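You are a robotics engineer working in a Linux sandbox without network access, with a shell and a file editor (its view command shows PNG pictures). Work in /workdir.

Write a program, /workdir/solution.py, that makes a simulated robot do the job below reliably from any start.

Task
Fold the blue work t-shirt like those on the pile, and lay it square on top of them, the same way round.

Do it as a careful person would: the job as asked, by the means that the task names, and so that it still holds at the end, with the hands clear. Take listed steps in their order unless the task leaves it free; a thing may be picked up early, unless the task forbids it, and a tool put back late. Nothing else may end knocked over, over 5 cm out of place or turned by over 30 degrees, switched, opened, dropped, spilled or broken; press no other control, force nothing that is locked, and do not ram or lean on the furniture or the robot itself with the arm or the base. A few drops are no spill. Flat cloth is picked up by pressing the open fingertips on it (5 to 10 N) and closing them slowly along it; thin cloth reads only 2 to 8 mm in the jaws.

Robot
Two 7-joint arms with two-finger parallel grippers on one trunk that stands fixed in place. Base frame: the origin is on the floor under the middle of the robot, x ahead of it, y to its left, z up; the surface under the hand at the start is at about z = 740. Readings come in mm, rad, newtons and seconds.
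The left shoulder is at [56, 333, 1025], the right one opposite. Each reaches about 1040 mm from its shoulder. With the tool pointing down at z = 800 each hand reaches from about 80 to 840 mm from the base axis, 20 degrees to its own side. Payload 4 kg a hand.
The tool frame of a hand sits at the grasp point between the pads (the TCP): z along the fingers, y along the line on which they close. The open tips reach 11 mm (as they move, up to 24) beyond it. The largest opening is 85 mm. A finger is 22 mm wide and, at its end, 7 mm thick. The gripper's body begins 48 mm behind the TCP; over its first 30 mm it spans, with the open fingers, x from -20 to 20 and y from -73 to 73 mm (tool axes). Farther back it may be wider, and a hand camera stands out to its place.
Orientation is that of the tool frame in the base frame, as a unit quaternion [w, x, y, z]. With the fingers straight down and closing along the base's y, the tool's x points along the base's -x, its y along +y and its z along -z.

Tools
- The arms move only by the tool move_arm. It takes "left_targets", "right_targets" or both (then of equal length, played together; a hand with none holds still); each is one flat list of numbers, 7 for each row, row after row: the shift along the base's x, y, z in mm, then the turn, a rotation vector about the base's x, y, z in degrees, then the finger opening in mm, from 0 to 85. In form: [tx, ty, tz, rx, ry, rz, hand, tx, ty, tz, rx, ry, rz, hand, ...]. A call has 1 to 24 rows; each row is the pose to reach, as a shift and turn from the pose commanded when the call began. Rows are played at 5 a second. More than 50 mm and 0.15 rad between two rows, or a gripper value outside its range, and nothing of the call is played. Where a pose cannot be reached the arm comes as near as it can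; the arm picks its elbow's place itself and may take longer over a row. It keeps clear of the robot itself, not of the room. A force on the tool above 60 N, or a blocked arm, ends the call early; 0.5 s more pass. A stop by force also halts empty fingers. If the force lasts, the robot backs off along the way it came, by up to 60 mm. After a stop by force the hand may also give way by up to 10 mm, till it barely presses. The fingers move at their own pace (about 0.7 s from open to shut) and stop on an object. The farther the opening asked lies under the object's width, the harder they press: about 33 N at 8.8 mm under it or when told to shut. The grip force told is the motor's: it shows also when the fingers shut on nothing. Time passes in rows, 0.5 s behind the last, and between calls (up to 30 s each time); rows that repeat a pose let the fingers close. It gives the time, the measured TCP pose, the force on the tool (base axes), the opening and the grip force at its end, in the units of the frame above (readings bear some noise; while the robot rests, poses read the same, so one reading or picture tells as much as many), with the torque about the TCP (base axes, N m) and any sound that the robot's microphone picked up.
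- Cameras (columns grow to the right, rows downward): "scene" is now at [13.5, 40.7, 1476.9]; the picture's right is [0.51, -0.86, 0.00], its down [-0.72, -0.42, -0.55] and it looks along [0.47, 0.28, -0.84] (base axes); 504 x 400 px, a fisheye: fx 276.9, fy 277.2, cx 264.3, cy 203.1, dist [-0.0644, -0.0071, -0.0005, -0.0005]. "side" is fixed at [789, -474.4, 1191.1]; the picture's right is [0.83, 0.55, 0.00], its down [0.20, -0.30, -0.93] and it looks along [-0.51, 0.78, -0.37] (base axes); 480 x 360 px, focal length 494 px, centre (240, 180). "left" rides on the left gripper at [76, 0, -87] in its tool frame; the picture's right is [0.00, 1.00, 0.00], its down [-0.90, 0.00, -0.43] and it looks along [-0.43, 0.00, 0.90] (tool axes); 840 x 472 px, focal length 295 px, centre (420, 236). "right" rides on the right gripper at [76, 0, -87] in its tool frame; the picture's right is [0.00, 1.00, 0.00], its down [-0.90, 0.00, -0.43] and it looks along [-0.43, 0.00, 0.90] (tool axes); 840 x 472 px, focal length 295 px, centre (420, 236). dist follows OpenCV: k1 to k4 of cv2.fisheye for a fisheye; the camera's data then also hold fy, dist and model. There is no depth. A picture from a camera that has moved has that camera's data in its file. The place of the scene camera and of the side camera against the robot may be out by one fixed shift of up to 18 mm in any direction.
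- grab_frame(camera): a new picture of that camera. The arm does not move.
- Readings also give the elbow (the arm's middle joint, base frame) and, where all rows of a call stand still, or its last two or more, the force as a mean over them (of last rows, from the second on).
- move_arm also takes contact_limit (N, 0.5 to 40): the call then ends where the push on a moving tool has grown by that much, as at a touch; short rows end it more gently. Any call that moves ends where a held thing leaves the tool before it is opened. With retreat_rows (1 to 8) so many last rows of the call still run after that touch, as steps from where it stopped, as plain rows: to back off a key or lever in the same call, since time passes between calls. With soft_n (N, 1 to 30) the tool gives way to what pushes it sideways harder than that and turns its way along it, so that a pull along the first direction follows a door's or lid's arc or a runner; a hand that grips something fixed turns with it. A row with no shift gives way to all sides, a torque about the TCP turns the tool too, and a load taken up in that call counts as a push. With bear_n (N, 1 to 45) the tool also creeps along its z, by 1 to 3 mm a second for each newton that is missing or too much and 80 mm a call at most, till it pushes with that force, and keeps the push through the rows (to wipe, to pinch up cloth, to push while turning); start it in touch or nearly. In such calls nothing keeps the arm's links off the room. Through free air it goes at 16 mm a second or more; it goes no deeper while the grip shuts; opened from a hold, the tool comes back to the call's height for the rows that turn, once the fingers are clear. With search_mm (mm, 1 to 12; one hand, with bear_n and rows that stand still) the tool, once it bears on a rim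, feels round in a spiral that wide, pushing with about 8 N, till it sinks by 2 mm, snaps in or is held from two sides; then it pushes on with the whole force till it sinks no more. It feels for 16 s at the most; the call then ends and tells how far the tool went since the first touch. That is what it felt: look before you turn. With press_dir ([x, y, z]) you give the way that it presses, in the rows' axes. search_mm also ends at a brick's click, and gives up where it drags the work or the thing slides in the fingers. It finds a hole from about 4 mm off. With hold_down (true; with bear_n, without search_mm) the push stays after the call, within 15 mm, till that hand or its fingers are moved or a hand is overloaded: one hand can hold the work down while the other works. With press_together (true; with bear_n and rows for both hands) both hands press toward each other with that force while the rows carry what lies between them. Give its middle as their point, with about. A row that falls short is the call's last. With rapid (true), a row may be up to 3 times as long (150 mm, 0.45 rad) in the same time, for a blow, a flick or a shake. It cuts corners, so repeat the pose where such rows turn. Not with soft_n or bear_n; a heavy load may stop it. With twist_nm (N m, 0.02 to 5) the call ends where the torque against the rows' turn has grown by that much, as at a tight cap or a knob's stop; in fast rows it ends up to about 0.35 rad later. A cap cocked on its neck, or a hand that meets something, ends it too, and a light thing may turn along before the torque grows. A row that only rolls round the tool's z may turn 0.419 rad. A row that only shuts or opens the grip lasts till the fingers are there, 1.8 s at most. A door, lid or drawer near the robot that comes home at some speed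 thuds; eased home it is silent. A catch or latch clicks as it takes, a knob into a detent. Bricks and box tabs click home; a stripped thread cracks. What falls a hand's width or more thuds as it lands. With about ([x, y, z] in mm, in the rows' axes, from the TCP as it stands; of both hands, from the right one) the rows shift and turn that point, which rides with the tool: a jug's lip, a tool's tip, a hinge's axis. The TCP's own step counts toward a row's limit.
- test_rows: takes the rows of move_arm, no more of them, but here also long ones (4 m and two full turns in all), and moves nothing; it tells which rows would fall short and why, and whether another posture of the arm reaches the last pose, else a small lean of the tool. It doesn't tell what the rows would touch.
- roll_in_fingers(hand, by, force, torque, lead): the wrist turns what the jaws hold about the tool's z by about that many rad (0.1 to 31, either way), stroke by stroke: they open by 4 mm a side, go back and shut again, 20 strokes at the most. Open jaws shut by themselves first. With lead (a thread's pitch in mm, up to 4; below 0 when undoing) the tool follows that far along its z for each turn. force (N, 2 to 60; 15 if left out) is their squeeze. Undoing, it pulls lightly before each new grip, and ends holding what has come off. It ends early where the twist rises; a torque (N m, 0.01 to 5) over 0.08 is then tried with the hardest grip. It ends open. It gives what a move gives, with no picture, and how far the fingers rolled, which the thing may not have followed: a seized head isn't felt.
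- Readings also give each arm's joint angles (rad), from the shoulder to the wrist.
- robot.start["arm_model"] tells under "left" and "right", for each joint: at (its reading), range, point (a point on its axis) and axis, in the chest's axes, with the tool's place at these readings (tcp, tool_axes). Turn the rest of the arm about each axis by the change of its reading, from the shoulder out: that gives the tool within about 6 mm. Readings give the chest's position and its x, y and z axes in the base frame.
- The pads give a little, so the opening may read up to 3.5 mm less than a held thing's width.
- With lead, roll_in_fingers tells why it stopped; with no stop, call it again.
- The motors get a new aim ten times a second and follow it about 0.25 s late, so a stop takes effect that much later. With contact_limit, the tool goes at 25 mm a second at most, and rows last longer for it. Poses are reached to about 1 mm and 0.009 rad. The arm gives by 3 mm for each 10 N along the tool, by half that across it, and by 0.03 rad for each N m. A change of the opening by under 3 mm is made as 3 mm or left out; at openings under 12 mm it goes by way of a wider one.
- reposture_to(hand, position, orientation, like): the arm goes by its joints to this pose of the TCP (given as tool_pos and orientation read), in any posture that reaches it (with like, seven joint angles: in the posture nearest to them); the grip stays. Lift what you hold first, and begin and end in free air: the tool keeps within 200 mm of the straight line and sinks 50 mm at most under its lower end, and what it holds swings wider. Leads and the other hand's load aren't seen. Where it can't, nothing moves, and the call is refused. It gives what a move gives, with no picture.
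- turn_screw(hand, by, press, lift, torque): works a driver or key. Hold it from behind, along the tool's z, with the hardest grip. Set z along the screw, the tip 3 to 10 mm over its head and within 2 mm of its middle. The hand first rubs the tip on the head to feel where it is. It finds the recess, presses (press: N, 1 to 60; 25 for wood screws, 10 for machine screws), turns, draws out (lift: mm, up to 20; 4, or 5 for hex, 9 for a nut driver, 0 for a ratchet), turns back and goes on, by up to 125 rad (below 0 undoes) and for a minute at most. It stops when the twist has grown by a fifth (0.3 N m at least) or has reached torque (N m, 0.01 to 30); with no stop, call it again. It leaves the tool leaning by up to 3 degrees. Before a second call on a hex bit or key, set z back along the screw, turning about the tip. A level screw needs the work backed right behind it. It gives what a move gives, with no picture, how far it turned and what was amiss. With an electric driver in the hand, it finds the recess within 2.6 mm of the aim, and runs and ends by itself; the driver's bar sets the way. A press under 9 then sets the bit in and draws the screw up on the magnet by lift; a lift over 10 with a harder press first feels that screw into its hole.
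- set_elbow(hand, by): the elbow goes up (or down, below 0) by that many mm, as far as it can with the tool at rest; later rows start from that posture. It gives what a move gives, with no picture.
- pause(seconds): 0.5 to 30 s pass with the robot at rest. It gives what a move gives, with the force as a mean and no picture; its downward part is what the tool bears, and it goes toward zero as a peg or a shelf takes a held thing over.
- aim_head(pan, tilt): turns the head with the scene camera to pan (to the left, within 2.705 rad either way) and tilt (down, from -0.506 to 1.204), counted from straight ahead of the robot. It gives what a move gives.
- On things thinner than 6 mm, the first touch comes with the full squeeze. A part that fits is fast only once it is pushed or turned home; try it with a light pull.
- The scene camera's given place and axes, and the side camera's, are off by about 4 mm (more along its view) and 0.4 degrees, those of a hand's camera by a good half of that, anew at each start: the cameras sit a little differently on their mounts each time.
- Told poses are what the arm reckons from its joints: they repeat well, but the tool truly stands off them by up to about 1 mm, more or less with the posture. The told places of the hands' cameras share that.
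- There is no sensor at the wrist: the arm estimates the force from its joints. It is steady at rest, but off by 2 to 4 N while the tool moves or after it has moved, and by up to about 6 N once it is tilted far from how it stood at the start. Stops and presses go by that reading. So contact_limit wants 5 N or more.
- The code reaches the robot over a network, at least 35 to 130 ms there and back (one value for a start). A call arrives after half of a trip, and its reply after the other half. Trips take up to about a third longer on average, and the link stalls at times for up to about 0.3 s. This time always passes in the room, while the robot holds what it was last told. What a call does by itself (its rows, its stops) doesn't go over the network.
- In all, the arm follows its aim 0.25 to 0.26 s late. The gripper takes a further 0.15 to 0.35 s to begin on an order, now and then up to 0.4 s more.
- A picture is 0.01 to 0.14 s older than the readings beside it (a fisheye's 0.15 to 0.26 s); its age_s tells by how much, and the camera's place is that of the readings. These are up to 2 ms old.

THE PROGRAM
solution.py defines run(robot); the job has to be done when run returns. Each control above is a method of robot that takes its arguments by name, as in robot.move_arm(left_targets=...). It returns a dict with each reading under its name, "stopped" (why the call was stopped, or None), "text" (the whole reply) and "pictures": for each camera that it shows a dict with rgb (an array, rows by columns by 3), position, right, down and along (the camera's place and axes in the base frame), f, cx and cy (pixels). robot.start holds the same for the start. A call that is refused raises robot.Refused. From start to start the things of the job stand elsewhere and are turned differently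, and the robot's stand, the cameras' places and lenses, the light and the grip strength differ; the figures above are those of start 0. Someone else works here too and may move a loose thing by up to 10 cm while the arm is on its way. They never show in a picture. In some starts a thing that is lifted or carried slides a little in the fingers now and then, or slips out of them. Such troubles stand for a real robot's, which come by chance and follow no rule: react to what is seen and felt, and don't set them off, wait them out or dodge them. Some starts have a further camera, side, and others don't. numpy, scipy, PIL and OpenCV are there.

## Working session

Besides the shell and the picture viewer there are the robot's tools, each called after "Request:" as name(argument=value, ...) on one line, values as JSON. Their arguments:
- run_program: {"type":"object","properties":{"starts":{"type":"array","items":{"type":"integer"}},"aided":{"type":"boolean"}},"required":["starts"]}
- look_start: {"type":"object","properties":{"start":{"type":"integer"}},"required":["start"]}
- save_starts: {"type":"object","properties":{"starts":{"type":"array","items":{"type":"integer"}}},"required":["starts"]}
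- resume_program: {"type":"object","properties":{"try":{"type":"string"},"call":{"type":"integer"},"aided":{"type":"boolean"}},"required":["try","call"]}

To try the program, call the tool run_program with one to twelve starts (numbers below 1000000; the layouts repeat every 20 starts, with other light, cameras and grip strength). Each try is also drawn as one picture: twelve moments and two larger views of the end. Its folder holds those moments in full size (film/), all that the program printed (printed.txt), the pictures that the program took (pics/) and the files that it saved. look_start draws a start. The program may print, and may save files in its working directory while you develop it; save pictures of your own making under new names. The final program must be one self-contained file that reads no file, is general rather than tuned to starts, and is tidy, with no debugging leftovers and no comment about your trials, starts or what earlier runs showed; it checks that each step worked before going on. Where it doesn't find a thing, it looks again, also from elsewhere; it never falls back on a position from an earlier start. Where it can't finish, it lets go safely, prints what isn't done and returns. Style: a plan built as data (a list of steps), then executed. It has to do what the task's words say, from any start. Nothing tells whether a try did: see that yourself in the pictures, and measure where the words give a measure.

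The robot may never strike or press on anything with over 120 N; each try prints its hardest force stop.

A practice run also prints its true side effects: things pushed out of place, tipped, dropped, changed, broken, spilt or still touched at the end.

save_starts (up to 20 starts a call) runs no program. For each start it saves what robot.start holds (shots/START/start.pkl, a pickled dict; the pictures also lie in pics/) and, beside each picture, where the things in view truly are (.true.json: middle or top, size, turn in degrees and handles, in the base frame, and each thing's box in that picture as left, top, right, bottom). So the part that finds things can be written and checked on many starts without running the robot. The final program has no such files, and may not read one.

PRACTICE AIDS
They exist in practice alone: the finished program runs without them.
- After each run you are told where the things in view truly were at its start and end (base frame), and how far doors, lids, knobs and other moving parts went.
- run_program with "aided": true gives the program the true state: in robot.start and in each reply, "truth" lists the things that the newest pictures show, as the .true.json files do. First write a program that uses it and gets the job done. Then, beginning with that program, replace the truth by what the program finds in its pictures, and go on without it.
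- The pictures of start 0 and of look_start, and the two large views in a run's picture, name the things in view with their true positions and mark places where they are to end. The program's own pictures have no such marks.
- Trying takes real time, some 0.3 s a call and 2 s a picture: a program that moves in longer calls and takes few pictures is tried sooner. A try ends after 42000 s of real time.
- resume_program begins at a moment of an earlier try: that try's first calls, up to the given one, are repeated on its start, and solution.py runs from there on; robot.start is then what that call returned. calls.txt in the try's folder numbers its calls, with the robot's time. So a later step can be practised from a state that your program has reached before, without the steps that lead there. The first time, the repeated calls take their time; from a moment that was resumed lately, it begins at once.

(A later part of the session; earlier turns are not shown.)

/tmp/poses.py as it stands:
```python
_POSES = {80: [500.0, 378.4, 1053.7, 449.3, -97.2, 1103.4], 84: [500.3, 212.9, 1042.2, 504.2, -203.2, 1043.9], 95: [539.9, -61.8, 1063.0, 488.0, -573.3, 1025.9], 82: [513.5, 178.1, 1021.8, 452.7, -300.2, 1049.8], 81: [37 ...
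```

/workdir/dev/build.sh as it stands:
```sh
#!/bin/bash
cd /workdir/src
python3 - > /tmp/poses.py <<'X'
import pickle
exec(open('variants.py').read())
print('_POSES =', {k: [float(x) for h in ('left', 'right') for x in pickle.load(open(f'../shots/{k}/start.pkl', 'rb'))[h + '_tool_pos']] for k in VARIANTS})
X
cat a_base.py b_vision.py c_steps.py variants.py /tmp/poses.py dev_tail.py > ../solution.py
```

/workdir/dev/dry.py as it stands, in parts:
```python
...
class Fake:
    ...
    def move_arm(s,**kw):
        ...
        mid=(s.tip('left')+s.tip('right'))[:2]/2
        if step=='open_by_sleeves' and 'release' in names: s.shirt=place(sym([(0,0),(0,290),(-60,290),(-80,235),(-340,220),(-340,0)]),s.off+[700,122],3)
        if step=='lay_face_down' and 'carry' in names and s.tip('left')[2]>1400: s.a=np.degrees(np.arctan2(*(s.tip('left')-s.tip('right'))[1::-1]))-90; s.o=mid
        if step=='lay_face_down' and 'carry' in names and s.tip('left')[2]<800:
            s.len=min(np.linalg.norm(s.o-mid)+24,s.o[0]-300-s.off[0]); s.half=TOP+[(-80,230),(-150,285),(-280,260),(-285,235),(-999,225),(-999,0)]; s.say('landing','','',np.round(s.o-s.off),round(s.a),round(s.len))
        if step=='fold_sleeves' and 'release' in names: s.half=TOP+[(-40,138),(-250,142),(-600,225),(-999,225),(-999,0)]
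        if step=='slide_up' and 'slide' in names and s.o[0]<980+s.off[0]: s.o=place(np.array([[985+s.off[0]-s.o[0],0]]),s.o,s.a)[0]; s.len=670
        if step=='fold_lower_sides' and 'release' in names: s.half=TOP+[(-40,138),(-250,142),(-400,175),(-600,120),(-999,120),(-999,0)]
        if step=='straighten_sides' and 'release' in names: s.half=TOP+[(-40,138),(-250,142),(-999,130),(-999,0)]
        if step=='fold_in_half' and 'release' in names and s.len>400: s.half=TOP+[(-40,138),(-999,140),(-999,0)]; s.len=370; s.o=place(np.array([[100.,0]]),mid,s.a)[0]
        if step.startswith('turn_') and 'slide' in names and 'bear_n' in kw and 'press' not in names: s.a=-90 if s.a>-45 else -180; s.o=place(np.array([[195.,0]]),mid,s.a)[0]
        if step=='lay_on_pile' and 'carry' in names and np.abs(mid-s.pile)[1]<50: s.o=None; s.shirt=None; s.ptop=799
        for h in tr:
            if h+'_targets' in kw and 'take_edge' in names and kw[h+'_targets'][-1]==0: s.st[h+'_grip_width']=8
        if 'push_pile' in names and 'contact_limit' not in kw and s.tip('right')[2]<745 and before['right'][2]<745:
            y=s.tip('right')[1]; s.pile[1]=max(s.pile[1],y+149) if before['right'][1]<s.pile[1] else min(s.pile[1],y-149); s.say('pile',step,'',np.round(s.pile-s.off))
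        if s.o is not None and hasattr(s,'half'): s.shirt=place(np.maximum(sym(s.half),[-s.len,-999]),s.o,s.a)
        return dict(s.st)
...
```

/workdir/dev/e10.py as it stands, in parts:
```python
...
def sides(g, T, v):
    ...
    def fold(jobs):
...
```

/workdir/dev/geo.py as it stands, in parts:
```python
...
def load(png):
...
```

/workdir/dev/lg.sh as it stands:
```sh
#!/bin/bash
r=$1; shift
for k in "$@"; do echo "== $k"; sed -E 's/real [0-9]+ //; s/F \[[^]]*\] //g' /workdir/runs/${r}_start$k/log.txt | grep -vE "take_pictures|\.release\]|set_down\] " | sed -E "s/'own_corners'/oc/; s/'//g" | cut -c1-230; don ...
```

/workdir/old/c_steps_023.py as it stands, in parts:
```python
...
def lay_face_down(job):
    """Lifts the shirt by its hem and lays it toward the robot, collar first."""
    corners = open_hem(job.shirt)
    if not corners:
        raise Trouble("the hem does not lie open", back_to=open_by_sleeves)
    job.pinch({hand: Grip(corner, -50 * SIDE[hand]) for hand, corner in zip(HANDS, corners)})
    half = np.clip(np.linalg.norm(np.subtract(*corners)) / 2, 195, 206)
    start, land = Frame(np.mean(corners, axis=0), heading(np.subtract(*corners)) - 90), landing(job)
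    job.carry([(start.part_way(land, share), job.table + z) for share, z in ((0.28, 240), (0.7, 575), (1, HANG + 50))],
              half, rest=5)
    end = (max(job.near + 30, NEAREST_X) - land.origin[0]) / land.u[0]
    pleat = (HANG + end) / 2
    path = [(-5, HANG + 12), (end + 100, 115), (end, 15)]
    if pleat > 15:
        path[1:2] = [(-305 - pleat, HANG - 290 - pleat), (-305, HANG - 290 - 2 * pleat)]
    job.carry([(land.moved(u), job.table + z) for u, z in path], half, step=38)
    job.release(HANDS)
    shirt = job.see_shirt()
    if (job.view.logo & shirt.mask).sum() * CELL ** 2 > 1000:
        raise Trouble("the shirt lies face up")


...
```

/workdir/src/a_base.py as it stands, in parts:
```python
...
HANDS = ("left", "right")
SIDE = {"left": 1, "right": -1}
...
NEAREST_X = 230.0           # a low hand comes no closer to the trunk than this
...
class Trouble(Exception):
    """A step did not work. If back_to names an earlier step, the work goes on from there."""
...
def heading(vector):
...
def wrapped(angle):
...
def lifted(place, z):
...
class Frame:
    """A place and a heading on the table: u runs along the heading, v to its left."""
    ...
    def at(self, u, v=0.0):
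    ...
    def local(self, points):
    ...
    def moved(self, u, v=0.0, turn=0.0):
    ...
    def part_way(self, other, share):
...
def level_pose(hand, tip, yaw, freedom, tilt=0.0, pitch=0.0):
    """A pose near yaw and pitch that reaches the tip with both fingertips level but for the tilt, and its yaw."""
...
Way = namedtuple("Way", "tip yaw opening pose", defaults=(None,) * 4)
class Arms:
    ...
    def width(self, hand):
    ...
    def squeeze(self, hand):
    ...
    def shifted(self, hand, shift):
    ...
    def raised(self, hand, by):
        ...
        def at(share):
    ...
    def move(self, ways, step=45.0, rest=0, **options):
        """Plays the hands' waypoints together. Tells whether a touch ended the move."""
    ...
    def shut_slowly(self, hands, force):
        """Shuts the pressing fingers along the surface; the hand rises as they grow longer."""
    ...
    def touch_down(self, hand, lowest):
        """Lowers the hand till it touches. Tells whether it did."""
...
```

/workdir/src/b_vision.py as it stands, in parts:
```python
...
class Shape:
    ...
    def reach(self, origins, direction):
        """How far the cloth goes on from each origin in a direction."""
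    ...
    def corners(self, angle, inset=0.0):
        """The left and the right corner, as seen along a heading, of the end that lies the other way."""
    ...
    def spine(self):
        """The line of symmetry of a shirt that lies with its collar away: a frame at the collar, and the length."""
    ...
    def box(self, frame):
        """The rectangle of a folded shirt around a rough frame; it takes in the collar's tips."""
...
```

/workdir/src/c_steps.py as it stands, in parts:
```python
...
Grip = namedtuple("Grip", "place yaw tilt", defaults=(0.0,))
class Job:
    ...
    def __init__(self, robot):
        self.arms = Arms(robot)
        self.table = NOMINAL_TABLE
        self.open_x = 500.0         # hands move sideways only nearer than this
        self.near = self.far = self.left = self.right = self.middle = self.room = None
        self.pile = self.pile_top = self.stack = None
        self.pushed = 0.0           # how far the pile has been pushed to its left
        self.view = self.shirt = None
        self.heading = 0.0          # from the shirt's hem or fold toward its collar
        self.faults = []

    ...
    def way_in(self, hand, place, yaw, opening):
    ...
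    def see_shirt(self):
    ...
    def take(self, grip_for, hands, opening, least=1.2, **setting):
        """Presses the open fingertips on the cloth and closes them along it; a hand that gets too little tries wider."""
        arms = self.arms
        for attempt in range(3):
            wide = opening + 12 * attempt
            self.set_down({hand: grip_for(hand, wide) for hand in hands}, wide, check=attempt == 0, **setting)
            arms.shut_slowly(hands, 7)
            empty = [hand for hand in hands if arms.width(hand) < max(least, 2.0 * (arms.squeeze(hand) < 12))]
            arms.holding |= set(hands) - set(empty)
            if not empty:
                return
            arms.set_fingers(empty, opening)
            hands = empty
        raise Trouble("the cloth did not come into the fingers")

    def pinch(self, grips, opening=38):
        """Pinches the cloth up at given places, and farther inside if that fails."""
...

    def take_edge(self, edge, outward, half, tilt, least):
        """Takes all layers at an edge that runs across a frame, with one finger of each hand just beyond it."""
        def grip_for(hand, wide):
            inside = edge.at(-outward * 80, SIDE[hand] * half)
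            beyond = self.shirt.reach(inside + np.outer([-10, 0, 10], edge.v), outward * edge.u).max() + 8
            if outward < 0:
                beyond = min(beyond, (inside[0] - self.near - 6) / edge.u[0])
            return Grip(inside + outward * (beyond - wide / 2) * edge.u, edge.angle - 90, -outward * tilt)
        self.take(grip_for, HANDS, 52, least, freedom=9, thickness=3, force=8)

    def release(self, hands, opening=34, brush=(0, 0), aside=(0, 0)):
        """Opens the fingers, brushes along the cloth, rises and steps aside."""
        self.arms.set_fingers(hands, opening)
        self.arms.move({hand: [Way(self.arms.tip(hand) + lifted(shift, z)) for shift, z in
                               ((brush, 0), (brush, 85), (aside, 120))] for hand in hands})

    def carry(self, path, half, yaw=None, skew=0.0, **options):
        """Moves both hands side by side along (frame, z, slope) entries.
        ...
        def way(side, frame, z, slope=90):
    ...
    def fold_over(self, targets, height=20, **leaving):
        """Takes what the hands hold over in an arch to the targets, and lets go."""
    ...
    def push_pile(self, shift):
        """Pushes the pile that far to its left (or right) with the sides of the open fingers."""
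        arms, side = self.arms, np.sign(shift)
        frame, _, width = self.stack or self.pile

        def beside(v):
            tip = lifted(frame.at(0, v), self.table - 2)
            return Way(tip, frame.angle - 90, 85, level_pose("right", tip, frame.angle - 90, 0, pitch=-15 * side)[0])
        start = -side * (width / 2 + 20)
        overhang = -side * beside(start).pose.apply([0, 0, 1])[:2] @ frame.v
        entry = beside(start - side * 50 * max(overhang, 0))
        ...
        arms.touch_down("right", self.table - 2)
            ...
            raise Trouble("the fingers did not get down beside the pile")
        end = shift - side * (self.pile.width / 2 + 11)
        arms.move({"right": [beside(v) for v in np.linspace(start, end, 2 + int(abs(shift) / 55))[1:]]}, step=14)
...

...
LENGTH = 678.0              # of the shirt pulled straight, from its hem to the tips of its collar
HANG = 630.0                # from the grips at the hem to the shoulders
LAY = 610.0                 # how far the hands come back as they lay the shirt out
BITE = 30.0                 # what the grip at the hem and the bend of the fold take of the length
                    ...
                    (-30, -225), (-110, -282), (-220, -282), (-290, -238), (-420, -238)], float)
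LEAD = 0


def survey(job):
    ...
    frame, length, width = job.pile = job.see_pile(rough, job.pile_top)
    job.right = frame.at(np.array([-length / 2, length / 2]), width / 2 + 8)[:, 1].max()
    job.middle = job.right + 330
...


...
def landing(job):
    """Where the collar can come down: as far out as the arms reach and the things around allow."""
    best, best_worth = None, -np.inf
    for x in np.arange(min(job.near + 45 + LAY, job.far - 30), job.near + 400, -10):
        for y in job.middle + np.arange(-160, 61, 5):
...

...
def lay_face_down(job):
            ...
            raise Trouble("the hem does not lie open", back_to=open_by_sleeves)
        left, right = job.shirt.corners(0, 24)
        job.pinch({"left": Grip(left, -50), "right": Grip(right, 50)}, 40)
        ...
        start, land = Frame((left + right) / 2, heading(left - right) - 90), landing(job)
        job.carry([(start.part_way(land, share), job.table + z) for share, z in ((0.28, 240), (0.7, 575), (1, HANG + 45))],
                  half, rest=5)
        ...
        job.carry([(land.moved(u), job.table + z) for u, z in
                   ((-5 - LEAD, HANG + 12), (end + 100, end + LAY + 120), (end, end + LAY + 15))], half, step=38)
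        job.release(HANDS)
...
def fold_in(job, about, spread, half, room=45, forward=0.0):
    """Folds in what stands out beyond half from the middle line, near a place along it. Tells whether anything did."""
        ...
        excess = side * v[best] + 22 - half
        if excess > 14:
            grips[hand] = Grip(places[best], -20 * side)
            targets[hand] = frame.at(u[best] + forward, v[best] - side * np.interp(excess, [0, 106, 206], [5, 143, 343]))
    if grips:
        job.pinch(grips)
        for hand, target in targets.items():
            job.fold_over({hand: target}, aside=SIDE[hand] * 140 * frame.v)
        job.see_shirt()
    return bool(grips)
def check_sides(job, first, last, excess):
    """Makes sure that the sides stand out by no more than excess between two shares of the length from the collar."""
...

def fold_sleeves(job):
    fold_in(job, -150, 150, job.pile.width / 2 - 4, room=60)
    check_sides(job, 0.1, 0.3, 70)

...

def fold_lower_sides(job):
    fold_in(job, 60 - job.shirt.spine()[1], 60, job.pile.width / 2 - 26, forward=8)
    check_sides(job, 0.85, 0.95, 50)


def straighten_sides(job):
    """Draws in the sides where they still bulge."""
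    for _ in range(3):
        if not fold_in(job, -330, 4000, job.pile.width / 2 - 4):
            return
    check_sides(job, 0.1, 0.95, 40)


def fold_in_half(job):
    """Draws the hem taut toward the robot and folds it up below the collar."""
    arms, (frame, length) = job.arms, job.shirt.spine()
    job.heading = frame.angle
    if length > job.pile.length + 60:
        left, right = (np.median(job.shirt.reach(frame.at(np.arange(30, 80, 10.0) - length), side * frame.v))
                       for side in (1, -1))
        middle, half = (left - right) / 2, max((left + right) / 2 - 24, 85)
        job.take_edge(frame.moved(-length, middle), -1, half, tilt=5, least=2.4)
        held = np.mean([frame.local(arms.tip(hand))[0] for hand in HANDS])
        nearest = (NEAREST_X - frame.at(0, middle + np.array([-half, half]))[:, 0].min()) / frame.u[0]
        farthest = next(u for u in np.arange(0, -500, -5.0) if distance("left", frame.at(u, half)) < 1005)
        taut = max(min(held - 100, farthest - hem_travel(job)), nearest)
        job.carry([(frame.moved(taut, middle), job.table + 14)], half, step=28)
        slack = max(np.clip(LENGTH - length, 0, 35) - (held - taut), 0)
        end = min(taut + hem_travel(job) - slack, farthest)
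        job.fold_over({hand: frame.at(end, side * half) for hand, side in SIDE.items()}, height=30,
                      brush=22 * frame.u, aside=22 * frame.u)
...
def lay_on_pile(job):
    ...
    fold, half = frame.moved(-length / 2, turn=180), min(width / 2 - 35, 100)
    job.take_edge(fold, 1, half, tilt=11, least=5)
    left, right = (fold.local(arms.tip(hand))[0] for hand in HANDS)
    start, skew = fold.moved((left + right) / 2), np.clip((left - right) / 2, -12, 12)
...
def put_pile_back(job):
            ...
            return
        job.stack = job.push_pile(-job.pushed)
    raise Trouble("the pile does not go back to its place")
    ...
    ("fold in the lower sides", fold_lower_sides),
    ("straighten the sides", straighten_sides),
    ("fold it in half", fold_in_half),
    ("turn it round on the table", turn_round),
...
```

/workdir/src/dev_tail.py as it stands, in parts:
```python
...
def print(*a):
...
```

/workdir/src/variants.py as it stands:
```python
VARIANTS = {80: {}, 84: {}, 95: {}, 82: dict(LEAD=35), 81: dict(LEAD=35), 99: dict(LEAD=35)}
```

View /workdir/v/m.png

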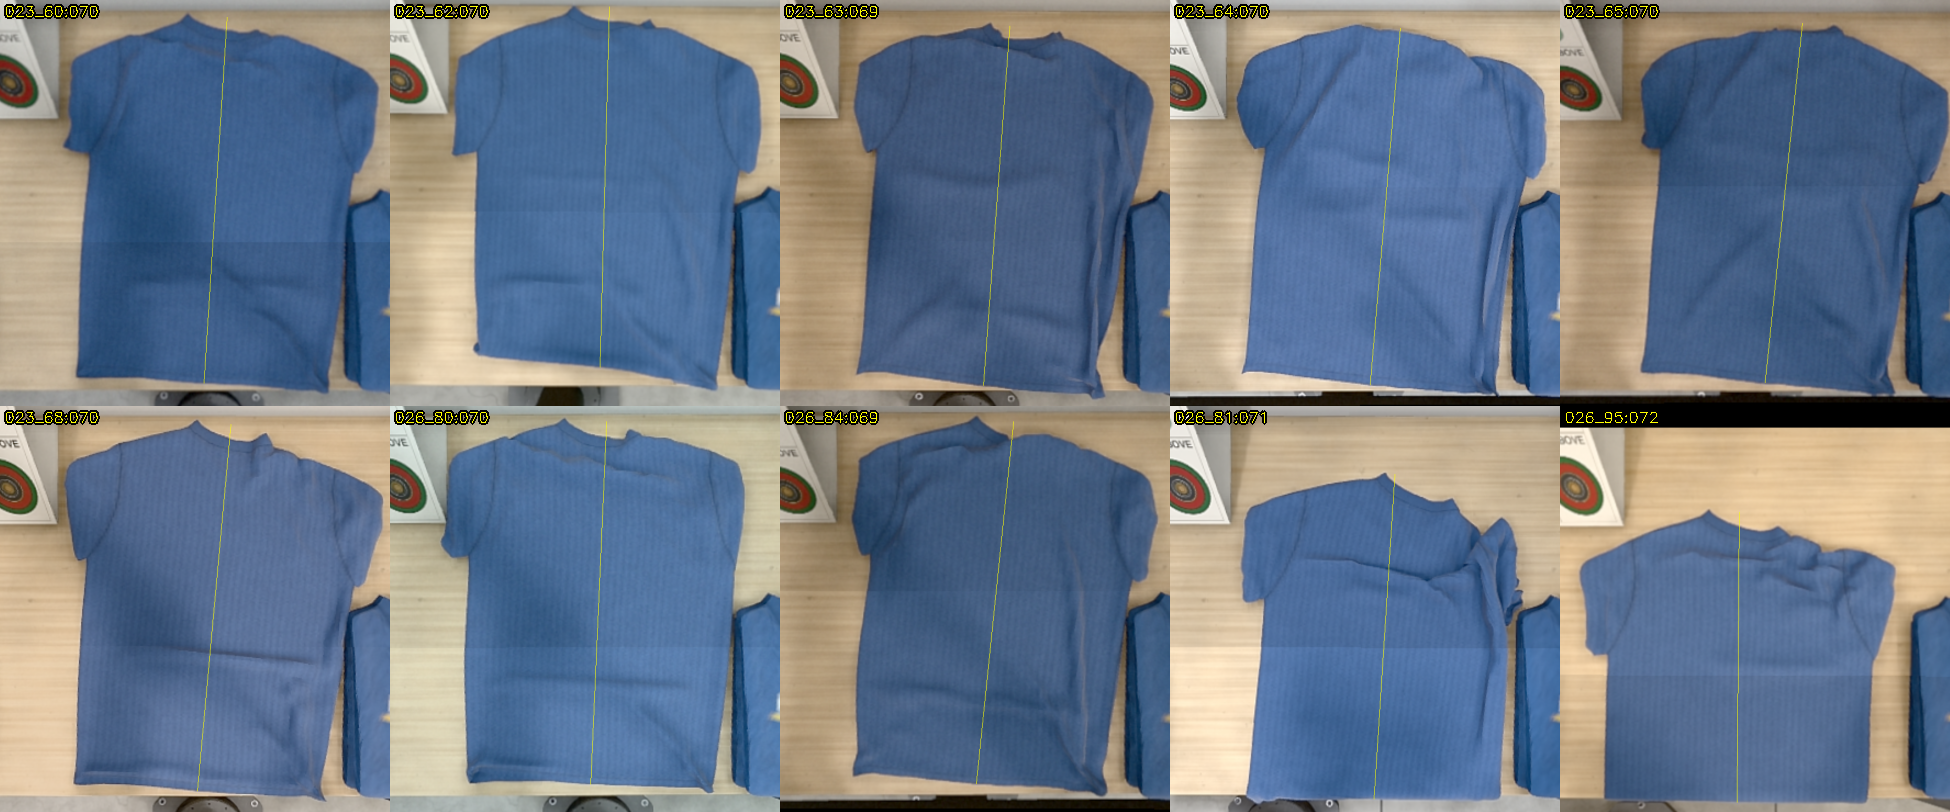

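```bash
cd /workdir && PAD=1 python3 dev/looks.py 026 4 480 80:5; ls runs/026_start80/pics | grep scene; bash dev/lg.sh 026 80 | grep -E "truth|fold_in" | cut -c1-200 | tail -22
```

```text
000_scene.json
000_scene.png
061_scene.json
061_scene.png
063_scene.json
063_scene.png
181_scene.json
181_scene.png
     truth {centre: [571, 43, 777], top_z: 848, oc: [[466, 22, 742], [571, 77, 742], [502, 172, 741], [513, -3, 741]], neck: [696, 123, 742]} 0.1 pic 24
     truth {centre: [675, 107, 753], top_z: 794, oc: [[488, -115, 742], [411, 330, 751], [667, 363, 757], [767, -173, 751]], neck: [738, 159, 742]} 0.5 pic 38
     truth {centre: [671, 36, 745], top_z: 765, oc: [[306, -168, 742], [324, 269, 756], [853, 245, 741], [812, -167, 748]], neck: [953, 27, 742]} 0.9 pic 55
61 [fold_in.pinch] t 137.7  | l [841, 256, 748] lean 14 w 4.4 g 32.2 | r [818, -198, 750] lean 11 w 7.6 g 9.2
62 [fold_in.fold_over] t 139.8  | l [833, 112, 761] lean 19 w 4.4 g 32.5
65 [fold_in.fold_over] t 145.8  | r [822, -26, 760] lean 21 w 6.8 g 6.6
     truth {centre: [682, 40, 751], top_z: 811, oc: [[340, -188, 754], [352, 279, 752], [852, 123, 753], [847, -59, 766]], neck: [964, 25, 742]} 0.6 pic 71
77 [fold_in.pinch] t 170.9  | l [391, 256, 744] lean 0 w 2.4 g 31.6 | r [383, -153, 745] lean 0 w 6.8 g 4.1
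78 [fold_in.fold_over] t 173.1  | l [396, 107, 763] lean 1 w 2.0 g 31.5
81 [fold_in.fold_over] t 178.9  | r [394, 13, 764] lean 0 w 3.2 g 31.8
     truth {centre: [682, 44, 752], top_z: 811, oc: [[340, 9, 763], [355, 110, 753], [850, 125, 752], [845, -59, 766]], neck: [964, 25, 742]} 0.5 pic 87
92 [fold_in.pinch] t 195.9  | r [637, -71, 748] lean 0 w 4.0 g 31.9
93 [fold_in.fold_over] t 197.4  | r [636, -45, 761] lean 0 w 3.6 g 32.6
     truth {centre: [681, 45, 752], top_z: 810, oc: [[343, 6, 763], [355, 109, 753], [850, 125, 752], [837, -61, 766]], neck: [961, 20, 742]} 0.5 pic 99
105 [fold_in_half.take_edge] t 221.2  | l [360, 168, 745] lean 5 w 4.0 g 7.2 | r [350, -20, 746] lean 5 w 4.4 g 32.5
106 [fold_in_half.carry] t 222.7  | l [257, 174, 759] lean 7 w 3.6 g 5.9 | r [249, -18, 758] lean 0 w 4.4 g 32.0
107 [fold_in_half.fold_over] t 228.3  | l [817, 148, 774] lean 14 w 3.6 g 6.5 | r [810, -43, 775] lean 18 w 4.4 g 32.2
     truth {centre: [705, 42, 756], top_z: 795, oc: [[799, -38, 748], [843, 96, 752], [754, 129, 753], [752, -62, 765]], neck: [873, 19, 742]} 0.3 pic 113
     truth {centre: [540, 69, 755], top_z: 791, oc: [[469, -36, 749], [611, -60, 749], [634, 32, 753], [440, 11, 765]], neck: [538, -100, 742]} 0.3 pic 124
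     truth {centre: [488, 65, 755], top_z: 787, oc: [[373, 109, 750], [369, -23, 752], [463, -31, 752], [412, 145, 765]], neck: [316, 29, 742]} 0.3 pic 135
     truth {centre: [488, 65, 755], top_z: 787, oc: [[373, 109, 750], [369, -23, 752], [463, -31, 752], [412, 145, 765]], neck: [316, 29, 742]} 0.3 pic 139
     truth {centre: [464, -355, 790], top_z: 821, oc: [[577, -301, 782], [545, -497, 793], [538, -536, 770], [569, -232, 783]], neck: [666, -340, 781]} 0.3 pic 156
```

View /workdir/v/m.png

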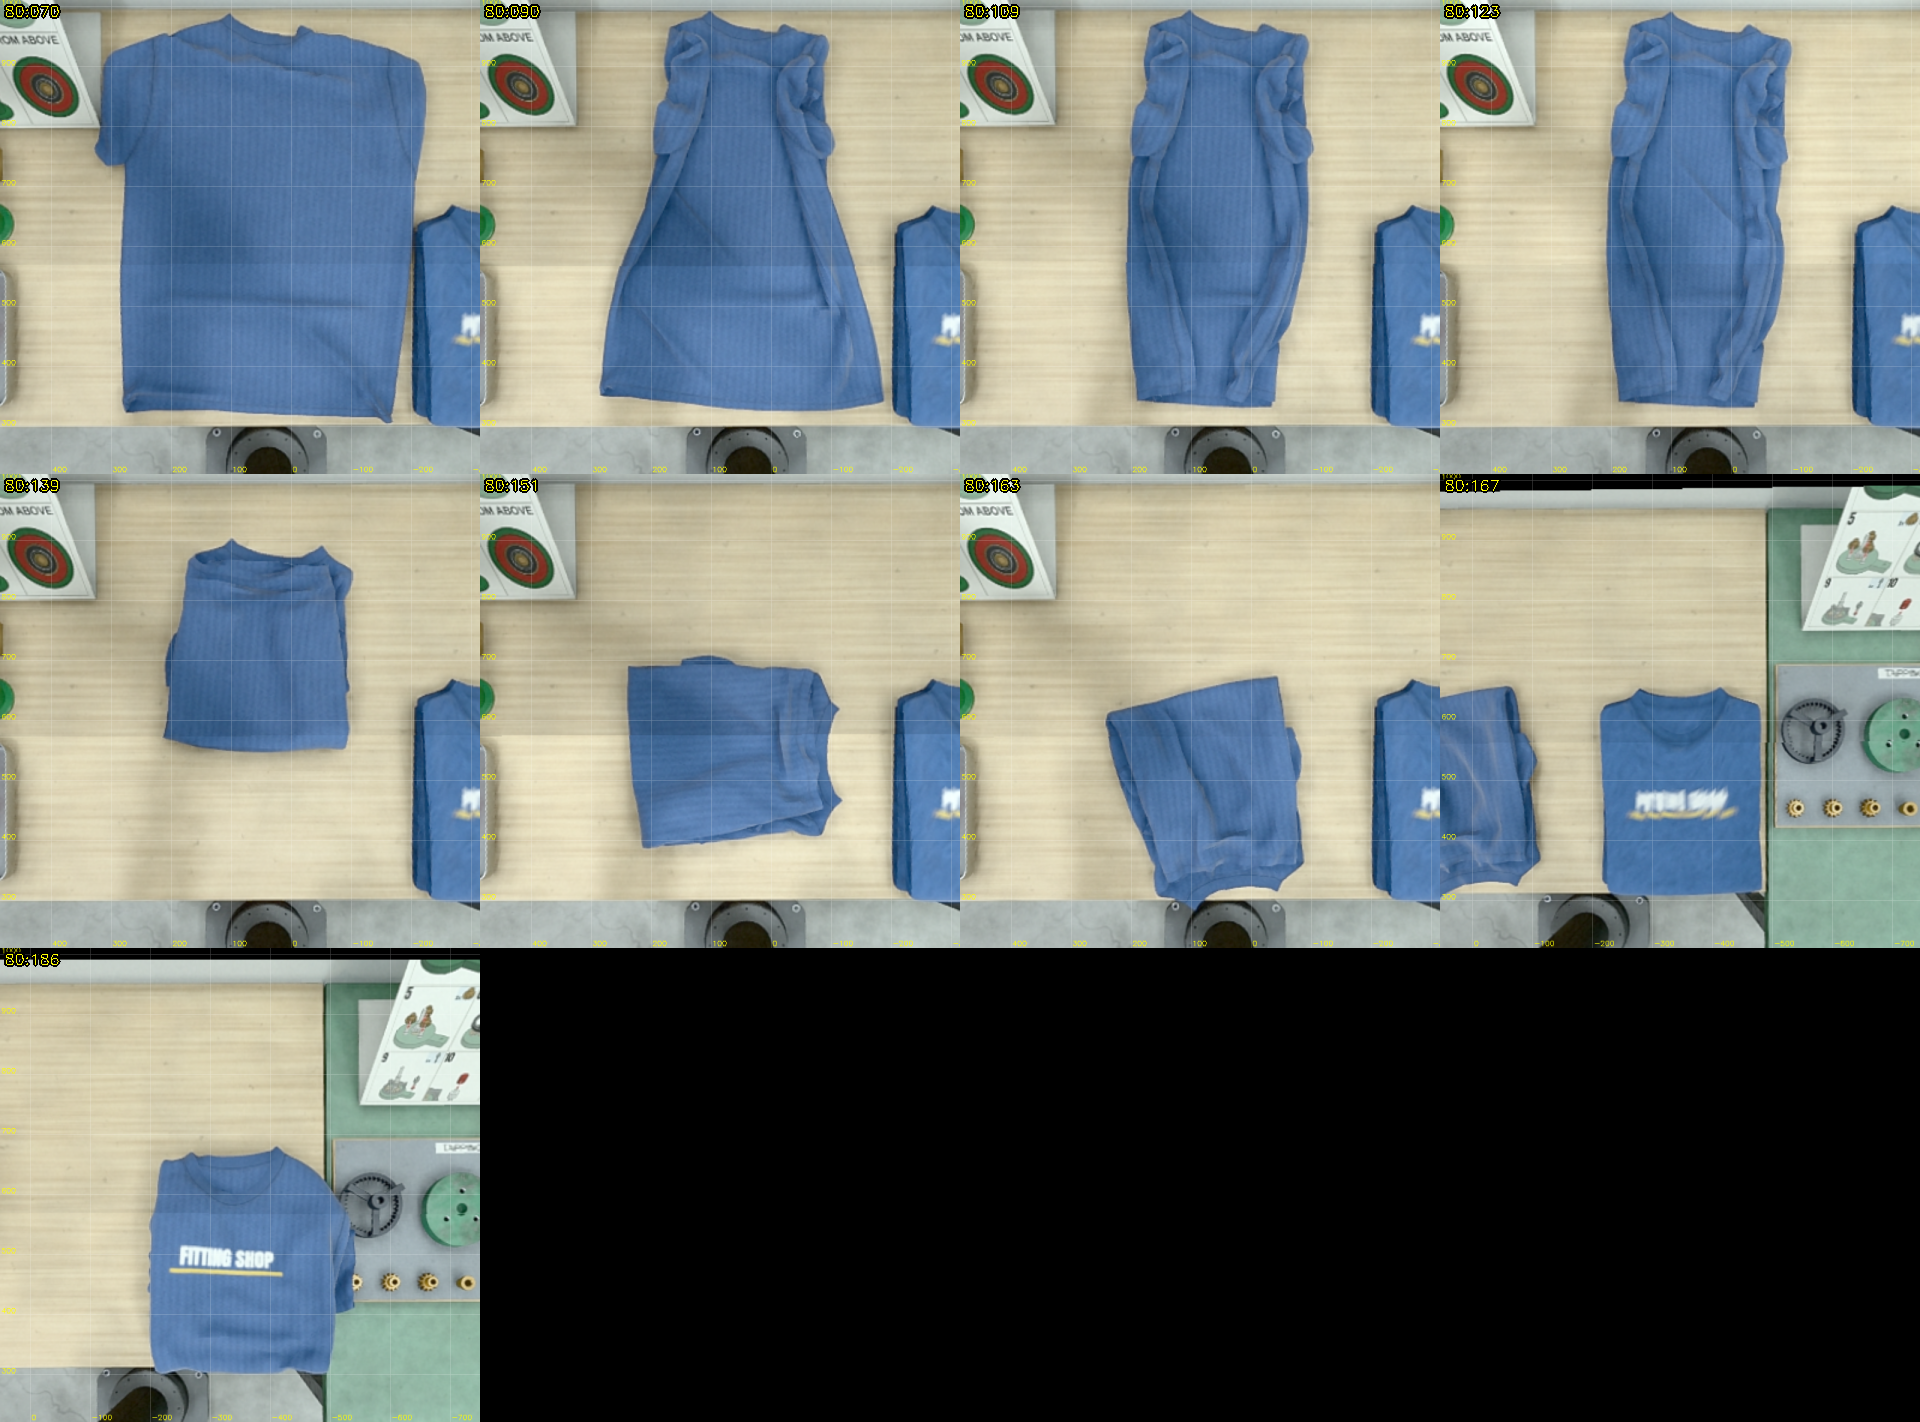

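```bash
cd /workdir && for f in a_base b_vision c_steps; do cp src/$f.py old/${f}_026.py; done
python3 - <<'X'
import pickle
m=pickle.load(open('/workdir/shots/0/start.pkl','rb'))['arm_model']
print([j['range'] for j in (m['left']['joints'] if 'joints' in m['left'] else m['left'])] if True else '')
X
python3 - <<'X'
p='/workdir/src/c_steps.py'; s=open(p).read()
def rep(a,b):
    global s
    assert s.count(a)==1,(s.count(a),a); s=s.replace(a,b)
rep('''        self.pushed = 0.0           # how far the pile has been pushed to its left
''','''        self.pile_heading = 0.0     # as it was found
        self.pushed = 0.0           # how far the pile has been pushed to its left
''')
rep('''            arms.shut_slowly(hands, 7)
            empty = [hand for hand in hands if arms.width(hand) < max(least, 2.0 * (arms.squeeze(hand) < 12))]
''','''            arms.shut_slowly(hands, 7)
            stuck = [hand for hand in hands if arms.squeeze(hand) < 12]
            if stuck:       # the fingers can only close up once they are off the table
                arms.move({hand: arms.raised(hand, 8) for hand in stuck}, rest=2)
            empty = [hand for hand in hands if arms.width(hand) < least]
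''')
a=s.index('    def take_edge('); b=s.index('    def release(')
s=s[:a]+'''    def take_edges(self, spots, yaw, opening, tilt, least):
        """Takes all layers at the edge ahead of each hand's frame, with one finger just beyond that edge."""
        def grip_for(hand, wide):
            spot = spots[hand]
            beyond = self.shirt.reach(spot.at(0, [-10, 0, 10]), spot.u).max() + 8
            if spot.u[0] < -0.5:
                beyond = min(beyond, (self.near + 6 - spot.origin[0]) / spot.u[0])
            return Grip(spot.at(beyond - wide / 2), yaw, tilt * np.sign(wrapped(yaw - spot.angle)))
        self.take(grip_for, HANDS, opening, least, freedom=9, thickness=3, force=8)

'''+s[b:]
a=s.index('        frame, _, width = self.stack or self.pile'); b=s.index('        end = shift - side *')
s=s[:a]+'''        box, frame = self.stack or self.pile, Frame(self.pile.frame.origin, self.pile_heading)
        frame = frame.moved(0, frame.local(box.frame.origin)[1])

        def beside(v):
            tip = lifted(frame.at(0, v), self.table - 2)
            return Way(tip, frame.angle - 90, 85, level_pose("right", tip, frame.angle - 90, 0, pitch=-15 * side)[0])
        start = -side * (box.width / 2 + 23)
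        entry = beside(start)
        arms.move({"right": self.way_in("right", entry.tip[:2], entry.yaw, 85)
                   + [entry._replace(tip=lifted(entry.tip, self.pile_top + 20))]})
        arms.touch_down("right", self.table - 2)
        if arms.tip("right")[2] > self.table + 20:
            raise Trouble("the fingers did not get down beside the pile")
'''+s[b:]
rep('''    job.right = frame.at(np.array([-length''','''    job.pile_heading = frame.angle
    job.right = frame.at(np.array([-length''')
rep('LAY = 610.0 ','LAY = 605.0 ')
rep('job.near + 45 + LAY','job.near + 50 + LAY')
rep('LEAD = 0\n','FORWARD, LOWER_AT, SLEEVE_AT = -30, 60, -150\n')
rep('''HANG = 630.0 ''','''BODY = 235.0                # from its middle line to a side seam
HANG = 630.0 ''')
a=s.index('        left, right = job.shirt.corners(0, 24)'); b=s.index('        job.carry([(start.part_way(land')
s=s[:a]+'''        corners = job.shirt.corners(0)
        angle = heading(np.subtract(*corners)) - 90
        job.take_edges({hand: Frame(corner, angle).moved(30, -SIDE[hand] * 60, turn=SIDE[hand] * 90)
                        for hand, corner in zip(HANDS, corners)}, angle, 48, tilt=4, least=2.7)
        left, right = (job.arms.tip(hand)[:2] for hand in HANDS)
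        half = np.clip(np.linalg.norm(left - right) / 2 - 15, 184, 194)
        start, land = Frame((left + right) / 2, angle), landing(job)
'''+s[b:]
rep('(-5 - LEAD, HANG + 12)','(-5, HANG + 12)')
rep('''        if excess > 14:
            grips[hand] = Grip(places[best], -20 * side)
            targets[hand] = frame.at(u[best] + forward, v[best] - side * np.interp(excess, [0, 106, 206], [5, 143, 343]))
''','''        if excess > 20:
            grips[hand] = Grip(places[best], -20 * side)
            target = frame.at(u[best] + forward, v[best] - side * max(2 * (excess - 22), excess + 15))
            targets[hand] = np.maximum(target, [NEAREST_X, -np.inf])
''')
rep('''def fold_sleeves(job):
    fold_in(job, -150, 150, job.pile.width / 2 - 4, room=60)
''','''def half_width(job):
    """How far from the middle line the sides are folded; the folds spread a little as they settle."""
    return job.pile.width / 2 - 12


def fold_sleeves(job):
    fold_in(job, SLEEVE_AT, 150, half_width(job), room=60, forward=8)
''')
a=s.index('def fold_lower_sides('); b=s.index('def fold_in_half(')
s=s[:a]+'''def fold_lower_sides(job):
    """Folds in the sides near the hem, and pulls their seams straight on the way."""
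    fold_in(job, LOWER_AT - job.shirt.spine()[1], 60, half_width(job) - 10, forward=FORWARD)
    check_sides(job, 0.85, 0.95, 50)


def draw_in_seams(job):
    """Takes the side seams, which lie on top now, farther in where the sides bulge between the sleeves and the hem."""
    (frame, length), half = job.shirt.spine(), half_width(job)
    waist = frame.moved(-0.53 * length)
    edges = {hand: np.median(job.shirt.reach(waist.at(np.arange(-70, 71, 10.0)), side * waist.v))
             for hand, side in SIDE.items()}
    bulging = {hand: edge for hand, edge in edges.items() if edge > half + 9}
    for hand, edge in bulging.items():
        side, near_seam = SIDE[hand], min(2 * edge - BODY + 45, edge - 22)
        job.pinch({hand: Grip(waist.at(0, side * near_seam), -20 * side)})
        job.fold_over({hand: waist.at(0, side * (near_seam - 2 * (edge - half) - 10))}, aside=side * 140 * waist.v)
    if bulging:
        job.see_shirt()


def tuck_in(job):
    """Takes in whatever still sticks out at the sides."""
    for _ in range(2):
        if not fold_in(job, -330, 4000, half_width(job)):
            return
    check_sides(job, 0.1, 0.95, 40)


'''+s[b:]
rep('''        job.take_edge(frame.moved(-length, middle), -1, half, tilt=5, least=2.4)
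''','''        job.take_edges({hand: frame.moved(80 - length, middle + side * half, turn=180) for hand, side in SIDE.items()},
                       frame.angle - 90, 52, tilt=5, least=2.4)
''')
rep('''    job.take_edge(fold, 1, half, tilt=11, least=5)
''','''    job.take_edges({hand: fold.moved(-80, side * half) for hand, side in SIDE.items()}, fold.angle - 90, 52, tilt=11, least=5)
''')
rep('''    ("straighten the sides", straighten_sides),
''','''    ("draw the side seams straight", draw_in_seams),
    ("tuck in what sticks out", tuck_in),
''')
rep('job.stack = job.push_pile(-job.pushed)','job.stack = job.push_pile(8 * np.sign(job.pushed) - job.pushed)')
open(p,'w').write(s)
X
sed -i "s/'take_edge' in names and kw/'take_edges' in names and kw/; s/step=='straighten_sides'/step=='draw_in_seams'/" dev/dry.py
cat dev/ghost.py | head -60
```

```text
# records the dry run's moves of some starts and writes a solution.py that plays them in the air over heap and pile
import sys
ks=sys.argv[1:]; sys.argv=sys.argv[:1]
exec(open('/workdir/dev/dry.py').read())
class Rec(Fake):
    def move_arm(s,**kw):
        step,names=s.step(); e={}
        for h in('left','right'):
            if h+'_targets' in kw:
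                r=np.array(kw[h+'_targets']).reshape(-1,7); R=Rot.from_rotvec(r[:,3:6],degrees=True)*s.R(h)
                e[h]=np.round(np.c_[np.array(s.st[h+'_tool_pos'])+r[:,:3],R.as_quat()],4).tolist()
        nm=[n for n in names[1:] if n not in("_play","move","<genexpr>","call","_call","step","move_arm")]
        if not({'press','shut_slowly','set_fingers'}&set(names)): s.calls.append((step+'.'+nm[0],e))
        return Fake.move_arm(s,**kw)
    def reposture_to(s,hand,position,orientation,like=None):
        s.calls.append(('re',dict(hand=hand,position=position,orientation=orientation,like=like))); return Fake.reposture_to(s,hand,position,orientation,like)
D={}
for k in ks:
    f=Rec(int(k)); f.calls=[]; key=[float(x) for h in('left','right') for x in f.start[h+'_tool_pos']]
    runpy.run_path('/workdir/solution.py')['run'](f); D[int(k)]=(key,OFF[int(k)%20],f.calls); os.system('grep -A22 Traceback log.txt; grep -E "trouble|done" log.txt')
open('/workdir/solution.py','w').write('D='+repr(D)+'''
import numpy as np
from scipy.spatial.transform import Rotation as Rot
def run(robot):
    L=open("log.txt","w"); r=robot.start; p=np.r_[r["left_tool_pos"],r["right_tool_pos"]]
    k=min(D,key=lambda k:np.abs(p-D[k][0]).sum()); _,off,calls=D[k]
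    def meas(h): q=r[h+"_orientation"]; return np.array(r[h+"_tool_pos"],float),Rot.from_quat([*q[1:],q[0]])
    at={h:meas(h) for h in("left","right")}
    def floor(t):
        x,y=t[:2]-off
        d=lambda x0,x1,y0,y1: np.hypot(max(x0-x,x-x1,0),max(y0-y,y-y1,0))
        return max(758,875-1.5*max(d(420,730,-90,210)-70,0),800-1.5*max(d(295,670,-500,-205)-50,0))
    for n,(name,e) in enumerate(calls):
      try:
        if name=="re": r=robot.reposture_to(**e); at[e["hand"]]=meas(e["hand"]); continue
        rows={}
        for h,a in e.items():
            a=np.array(a); R=Rot.from_quat(a[:,3:]); P=a[:,:3].copy()
            for i in range(len(P)): t=P[i]+R[i].apply([0,0,22]); P[i,2]+=max(floor(t)-t[2],0)
            rows[h]=[at[h]]+[(P[i],R[i]) for i in range(len(P))]
        out={h:[] for h in rows}
        for i in range(len(next(iter(rows.values())))-1):
            m=int(max(max(np.linalg.norm(w[i+1][0]-w[i][0])/48,(w[i+1][1]*w[i][1].inv()).magnitude()/0.14) for w in rows.values()))+1
            for h,w in rows.items():
                for j in range(1,m+1): out[h].append((w[i][0]+j/m*(w[i+1][0]-w[i][0]),Rot.from_rotvec(j/m*(w[i+1][1]*w[i][1].inv()).as_rotvec())*w[i][1]))
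        for i in range(0,len(next(iter(out.values()))),24):
            r=robot.move_arm(**{h+"_targets":np.round([[*(P-at[h][0]),*(R*at[h][1].inv()).as_rotvec(degrees=True),30] for P,R in w[i:i+24]],3).ravel().tolist() for h,w in out.items()})
            s=f"{n} {name} t {r['t']:.0f} {(r['stopped'] or '')[:70]}"
            for h,w in out.items():
                at[h]=w[i:i+24][-1]; P,R=meas(h); miss=np.linalg.norm(P+R.apply([0,0,22])-at[h][0]-at[h][1].apply([0,0,22])); ang=np.degrees((R*at[h][1].inv()).magnitude())
                s+=f" | {h[0]} {np.round(at[h][0]+at[h][1].apply([0,0,22])).astype(int).tolist()} J {np.round(r[h+'_joint angles'],1).tolist()}"+(f" MISS {miss:.0f} {ang:.0f}deg" if miss>6 or ang>4 else "")
                if r["stopped"] or miss>12: at[h]=(P,R)
            s+=" ".join(l[:200] for l in r["text"].split("\\n") if "short" in l or "could not" in l)
            L.write(s+"\\n"); L.flush()
        if name.endswith("take_pictures") and len(e)==2 and calls[n+1][0].endswith("take_pictures") and len(calls[n+1][1])==1:
            for h in e:
                j=r[h+"_joint angles"]
                if max(abs(j[0]),abs(j[2]),abs(j[4]))>2 or j[1]<-0.6:
                    q=at[h][1].as_quat(); r=robot.reposture_to(hand=h,position=at[h][0].tolist(),orientation=[q[3],*q[:3]],like=[0,0.4,0,1.4,0,1.3,0]); at[h]=meas(h); L.write("unwind "+h+"\\n")
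      except robot.Refused as x: L.write(f"{n} {name} REFUSED {x}\\n")Traceback (most recent call last):
  File "<stdin>", line 3, in <module>
TypeError: string indices must be integers, not 'str'
```

```bash
cd /workdir && python3 - <<'X'
import pickle
m=pickle.load(open('/workdir/shots/0/start.pkl','rb'))['arm_model']
print({k:(v if k!='left' else '...') for k,v in m.items() if k!='right'}); print(m['left'])
X
grep -E "lay_face_down|fold_in|turn_round.slide" runs/024_start19/log.txt | cut -c1-220 | head -30
echo 'VARIANTS = {}' > src/variants.py; bash dev/build.sh; time python3 dev/dry.py 0 4 19 15 1
```

```text
{'left': '...'}
{'at': [-0.91263, 0.55205, -1.55491, 1.50029, 0.55309, 1.62036, 2.53265], 'range': [[-3.05433, 3.05433], [-2.19911, 2.19911], [-3.05433, 3.05433], [0.03491, 2.53073], [-3.05433, 3.05433], [-2.04204, 2.04204], [-3.05433, 3.05433]], 'point': [[60.0, 330.0, -128.4], [55.7, 333.3, 0.0], [118.2, 424.5, 179.1], [182.4, 507.4, 361.6], [350.1, 384.2, 375.7], [436.8, 323.6, 381.2], [437.1, 323.3, 213.7]], 'axis': [[0.0, 0.0, -1.0], [-0.7911, 0.6117, 0.0], [0.3208, 0.4149, 0.8515], [0.5082, 0.6832, -0.5243], [0.8199, -0.5702, 0.0517], [0.5709, 0.821, 0.0003], [0.0019, -0.001, -1.0]], 'slides': [False, False, False, False, False, False, False], 'tcp': [437.3, 323.2, 71.7], 'tool_axes': [[-1.0, -0.0013, -0.0019], [-0.0013, 1.0, -0.001], [0.0019, -0.001, -1.0]]}
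22 lay_face_down.set_down t 78  | l [275, -151, 861] J [0.7, 0.8, -0.7, 1.4, 0.4, 1.2, -0.6] | r [297, -540, 875] J [-0.7, 0.2, 0.1, 2.1, -0.0, 0.8, 1.6]
23 lay_face_down.set_down t 80  | l [275, -151, 830] J [0.8, 0.8, -0.6, 1.5, 0.5, 1.0, -0.7] | r [297, -540, 875] J [-0.7, 0.2, 0.1, 2.1, -0.0, 0.8, 1.6]
24 lay_face_down.carry t 86  | l [828, -234, 1411] J [0.8, 0.9, 0.6, 0.6, 0.4, -0.2, -0.6] | r [809, -623, 1411] J [-0.4, 0.5, 0.0, 0.6, -0.0, 0.8, 1.3]
25 lay_face_down.carry t 88  | l [836, -236, 1416] J [0.8, 1.0, 0.8, 0.6, 0.1, -0.3, -0.6] | r [816, -625, 1416] J [-0.4, 0.5, 0.0, 0.6, -0.0, 0.8, 1.3]
26 lay_face_down.carry t 94  | l [275, -207, 875] J [0.8, 0.9, -0.8, 1.1, 0.5, 1.3, -0.6] | r [255, -596, 851] J [-0.9, 0.3, 0.1, 2.1, -0.0, 0.7, 1.8]
27 lay_face_down.carry t 95  | l [250, -206, 863] J [0.8, 1.0, -0.8, 1.1, 0.4, 1.3, -0.6] | r [230, -595, 822] J [-1.0, 0.4, 0.1, 2.2, -0.0, 0.6, 1.9]
28 lay_face_down.release t 97  | l [250, -206, 899] J [0.8, 0.9, -0.8, 1.1, 0.4, 1.4, -0.6] | r [230, -595, 899] J [-0.9, 0.2, 0.1, 2.1, -0.0, 0.9, 1.9]
29 lay_face_down.take_pictures t 102  | l [389, 606, 1100] J [-0.8, 0.3, -0.2, 1.3, 0.0, 1.6, 0.7] | r [378, -385, 1203] J [-0.6, -0.1, -0.3, 1.4, -0.1, 1.7, 0.2]
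30 lay_face_down.take_pictures t 104  | r [476, -385, 1237] J [-0.5, -0.1, -0.3, 1.4, -0.2, 1.4, 0.3]
62 fold_in_half.set_down t 196  | l [238, -293, 861] J [1.0, 1.2, -0.9, 0.6, 0.5, 1.6, 0.2] | r [233, -508, 861] J [-1.2, 0.2, -0.5, 2.3, 0.1, 0.7, -1.0]
63 fold_in_half.set_down t 198  | l [238, -293, 856] J [1.1, 1.0, -0.7, 0.9, 0.7, 1.4, -0.0] | r [233, -508, 849] J [-1.5, 0.3, -0.5, 2.3, -0.1, 0.7, -0.6]
64 fold_in_half.carry t 200  | l [241, -293, 861] J [1.0, 1.2, -0.9, 0.6, 0.5, 1.6, 0.2] | r [230, -508, 845] J [-1.2, 0.3, -0.4, 2.2, 0.2, 0.8, -1.0]
65 fold_in_half.fold_over t 206  | l [793, -321, 771] J [0.7, 1.4, -0.2, 0.6, 1.1, 0.1, -0.0] | r [782, -536, 771] J [-0.4, 1.2, -0.4, 0.6, 0.4, 1.2, -1.5]
66 fold_in_half.release t 209  | l [815, -322, 891] J [0.6, 1.3, -0.3, 0.6, 1.0, 0.2, 0.2] | r [804, -537, 891] J [-0.4, 1.1, -0.4, 0.6, 0.4, 1.2, -1.5]
67 fold_in_half.take_pictures t 214  | l [437, 397, 1069] J [-0.6, 0.2, -0.6, 1.5, 0.1, 1.4, 0.4] | r [428, -419, 1148] J [-1.0, 0.2, -0.8, 1.4, 0.1, 1.6, -0.2]
68 fold_in_half.take_pictures t 217  | l [389, 606, 1100] J [-1.0, 0.3, -0.4, 1.3, 0.1, 1.6, 0.6] | r [378, -385, 1203] J [-1.1, -0.1, -0.8, 1.4, -0.1, 1.7, 0.3]
69 fold_in_half.take_pictures t 218  | r [476, -385, 1237] J [-1.1, -0.1, -0.8, 1.4, -0.2, 1.4, 0.3]
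73 turn_round.slide t 233  | l [541, -144, 836] J [0.6, 1.1, -0.6, 0.7, 0.5, 1.4, -0.2] | r [361, -354, 875] J [-0.7, 0.3, -0.7, 2.2, 0.3, 0.8, -1.0]
74 turn_round.slide t 234  | l [541, -144, 854] J [0.6, 1.1, -0.6, 0.7, 0.5, 1.5, -0.2] | r [361, -354, 875] J [-0.7, 0.3, -0.7, 2.2, 0.3, 0.8, -1.0]
79 turn_round.slide t 252  | l [501, -169, 874] J [0.6, 1.1, -0.8, 0.7, 0.7, 1.5, -0.3] | r [291, -349, 875] J [-0.7, 0.3, -0.7, 2.2, 0.2, 0.9, -0.9]
80 turn_round.slide t 253  | l [501, -169, 874] J [0.6, 1.1, -0.8, 0.7, 0.7, 1.5, -0.3] | r [291, -349, 875] J [-0.7, 0.2, -0.7, 2.3, 0.2, 0.8, -0.9]
layout 0
    landing   [956.   5.] -4 629
    close fold_in_half  133
    close lay_on_pile  124
    close check_pile  128
   t 244
done
layout 4
    landing   [955.   9.] -4 629
    close fold_sleeves  118
    close draw_in_seams  134
    close fold_in_half  123
    close lay_on_pile  124
   t 248
done
layout 19
    landing   [926.  20.] -3 611
    lean turn_round left 26
    pile bring_pile_near  [ 481. -164.]
    close lay_on_pile  128
    pile put_pile_back  [ 481. -343.]
   t 325
done
layout 15
    lean open_by_sleeves left 33
    landing   [786. 125.] 0 486
    lean draw_in_seams left 32
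    lean turn_round left 31
    pile bring_pile_near  [481. -68.]
    lean lay_on_pile left 49
    pile put_pile_back  [ 481. -276.]
   t 338
done
layout 1
    landing   [866.  65.] 0 566
    pile bring_pile_near  [ 481. -144.]
    close lay_on_pile  135
    pile put_pile_back  [ 481. -343.]
   t 319
done
real	0m48.635s
user	0m48.475s
sys	0m2.274s
```

```bash
cd /workdir && python3 - <<'X'
p='/workdir/src/c_steps.py'; s=open(p).read()
def rep(a,b):
    global s
    assert s.count(a)==1,(s.count(a),a); s=s.replace(a,b)
rep('arms.move({hand: arms.raised(hand, 8) for hand in stuck}, rest=2)','arms.move({hand: arms.shifted(hand, [0, 0, 8]) for hand in stuck}, rest=2)')
rep('if arms.width(hand) < least]','if arms.width(hand) < max(least - 0.4 * attempt, 1.2)]')
rep('''            job.fold_over({hand: target}, aside=SIDE[hand] * 140 * frame.v)
''','''            job.fold_over({hand: target}, aside=SIDE[hand] * 150 * frame.v + np.clip(-330 - about, -80, 80) * frame.u)
''')
rep('aside=side * 140 * waist.v)','aside=side * 180 * waist.v)')
open(p,'w').write(s)
X
echo 'VARIANTS = {100: {}, 104: dict(LOWER_AT=110), 102: dict(FORWARD=-15), 115: {}, 119: {}, 101: dict(SLEEVE_AT=-190)}' > src/variants.py
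```

```text
(no output)
```

Request:
save_starts(starts=[100,101,102,104,115,119])

```text
shots/100: start.pkl, pics/000_scene.true.json, pics/000_right.true.json, pics/000_left.true.json, pics/000_side.true.json
shots/101: start.pkl, pics/000_scene.true.json, pics/000_right.true.json, pics/000_left.true.json, pics/000_side.true.json
shots/102: start.pkl, pics/000_scene.true.json, pics/000_right.true.json, pics/000_left.true.json, pics/000_side.true.json
shots/104: start.pkl, pics/000_scene.true.json, pics/000_right.true.json, pics/000_left.true.json, pics/000_side.true.json
shots/115: start.pkl, pics/000_scene.true.json, pics/000_right.true.json, pics/000_left.true.json, pics/000_side.true.json
shots/119: start.pkl, pics/000_scene.true.json, pics/000_right.true.json, pics/000_left.true.json, pics/000_side.true.json
```

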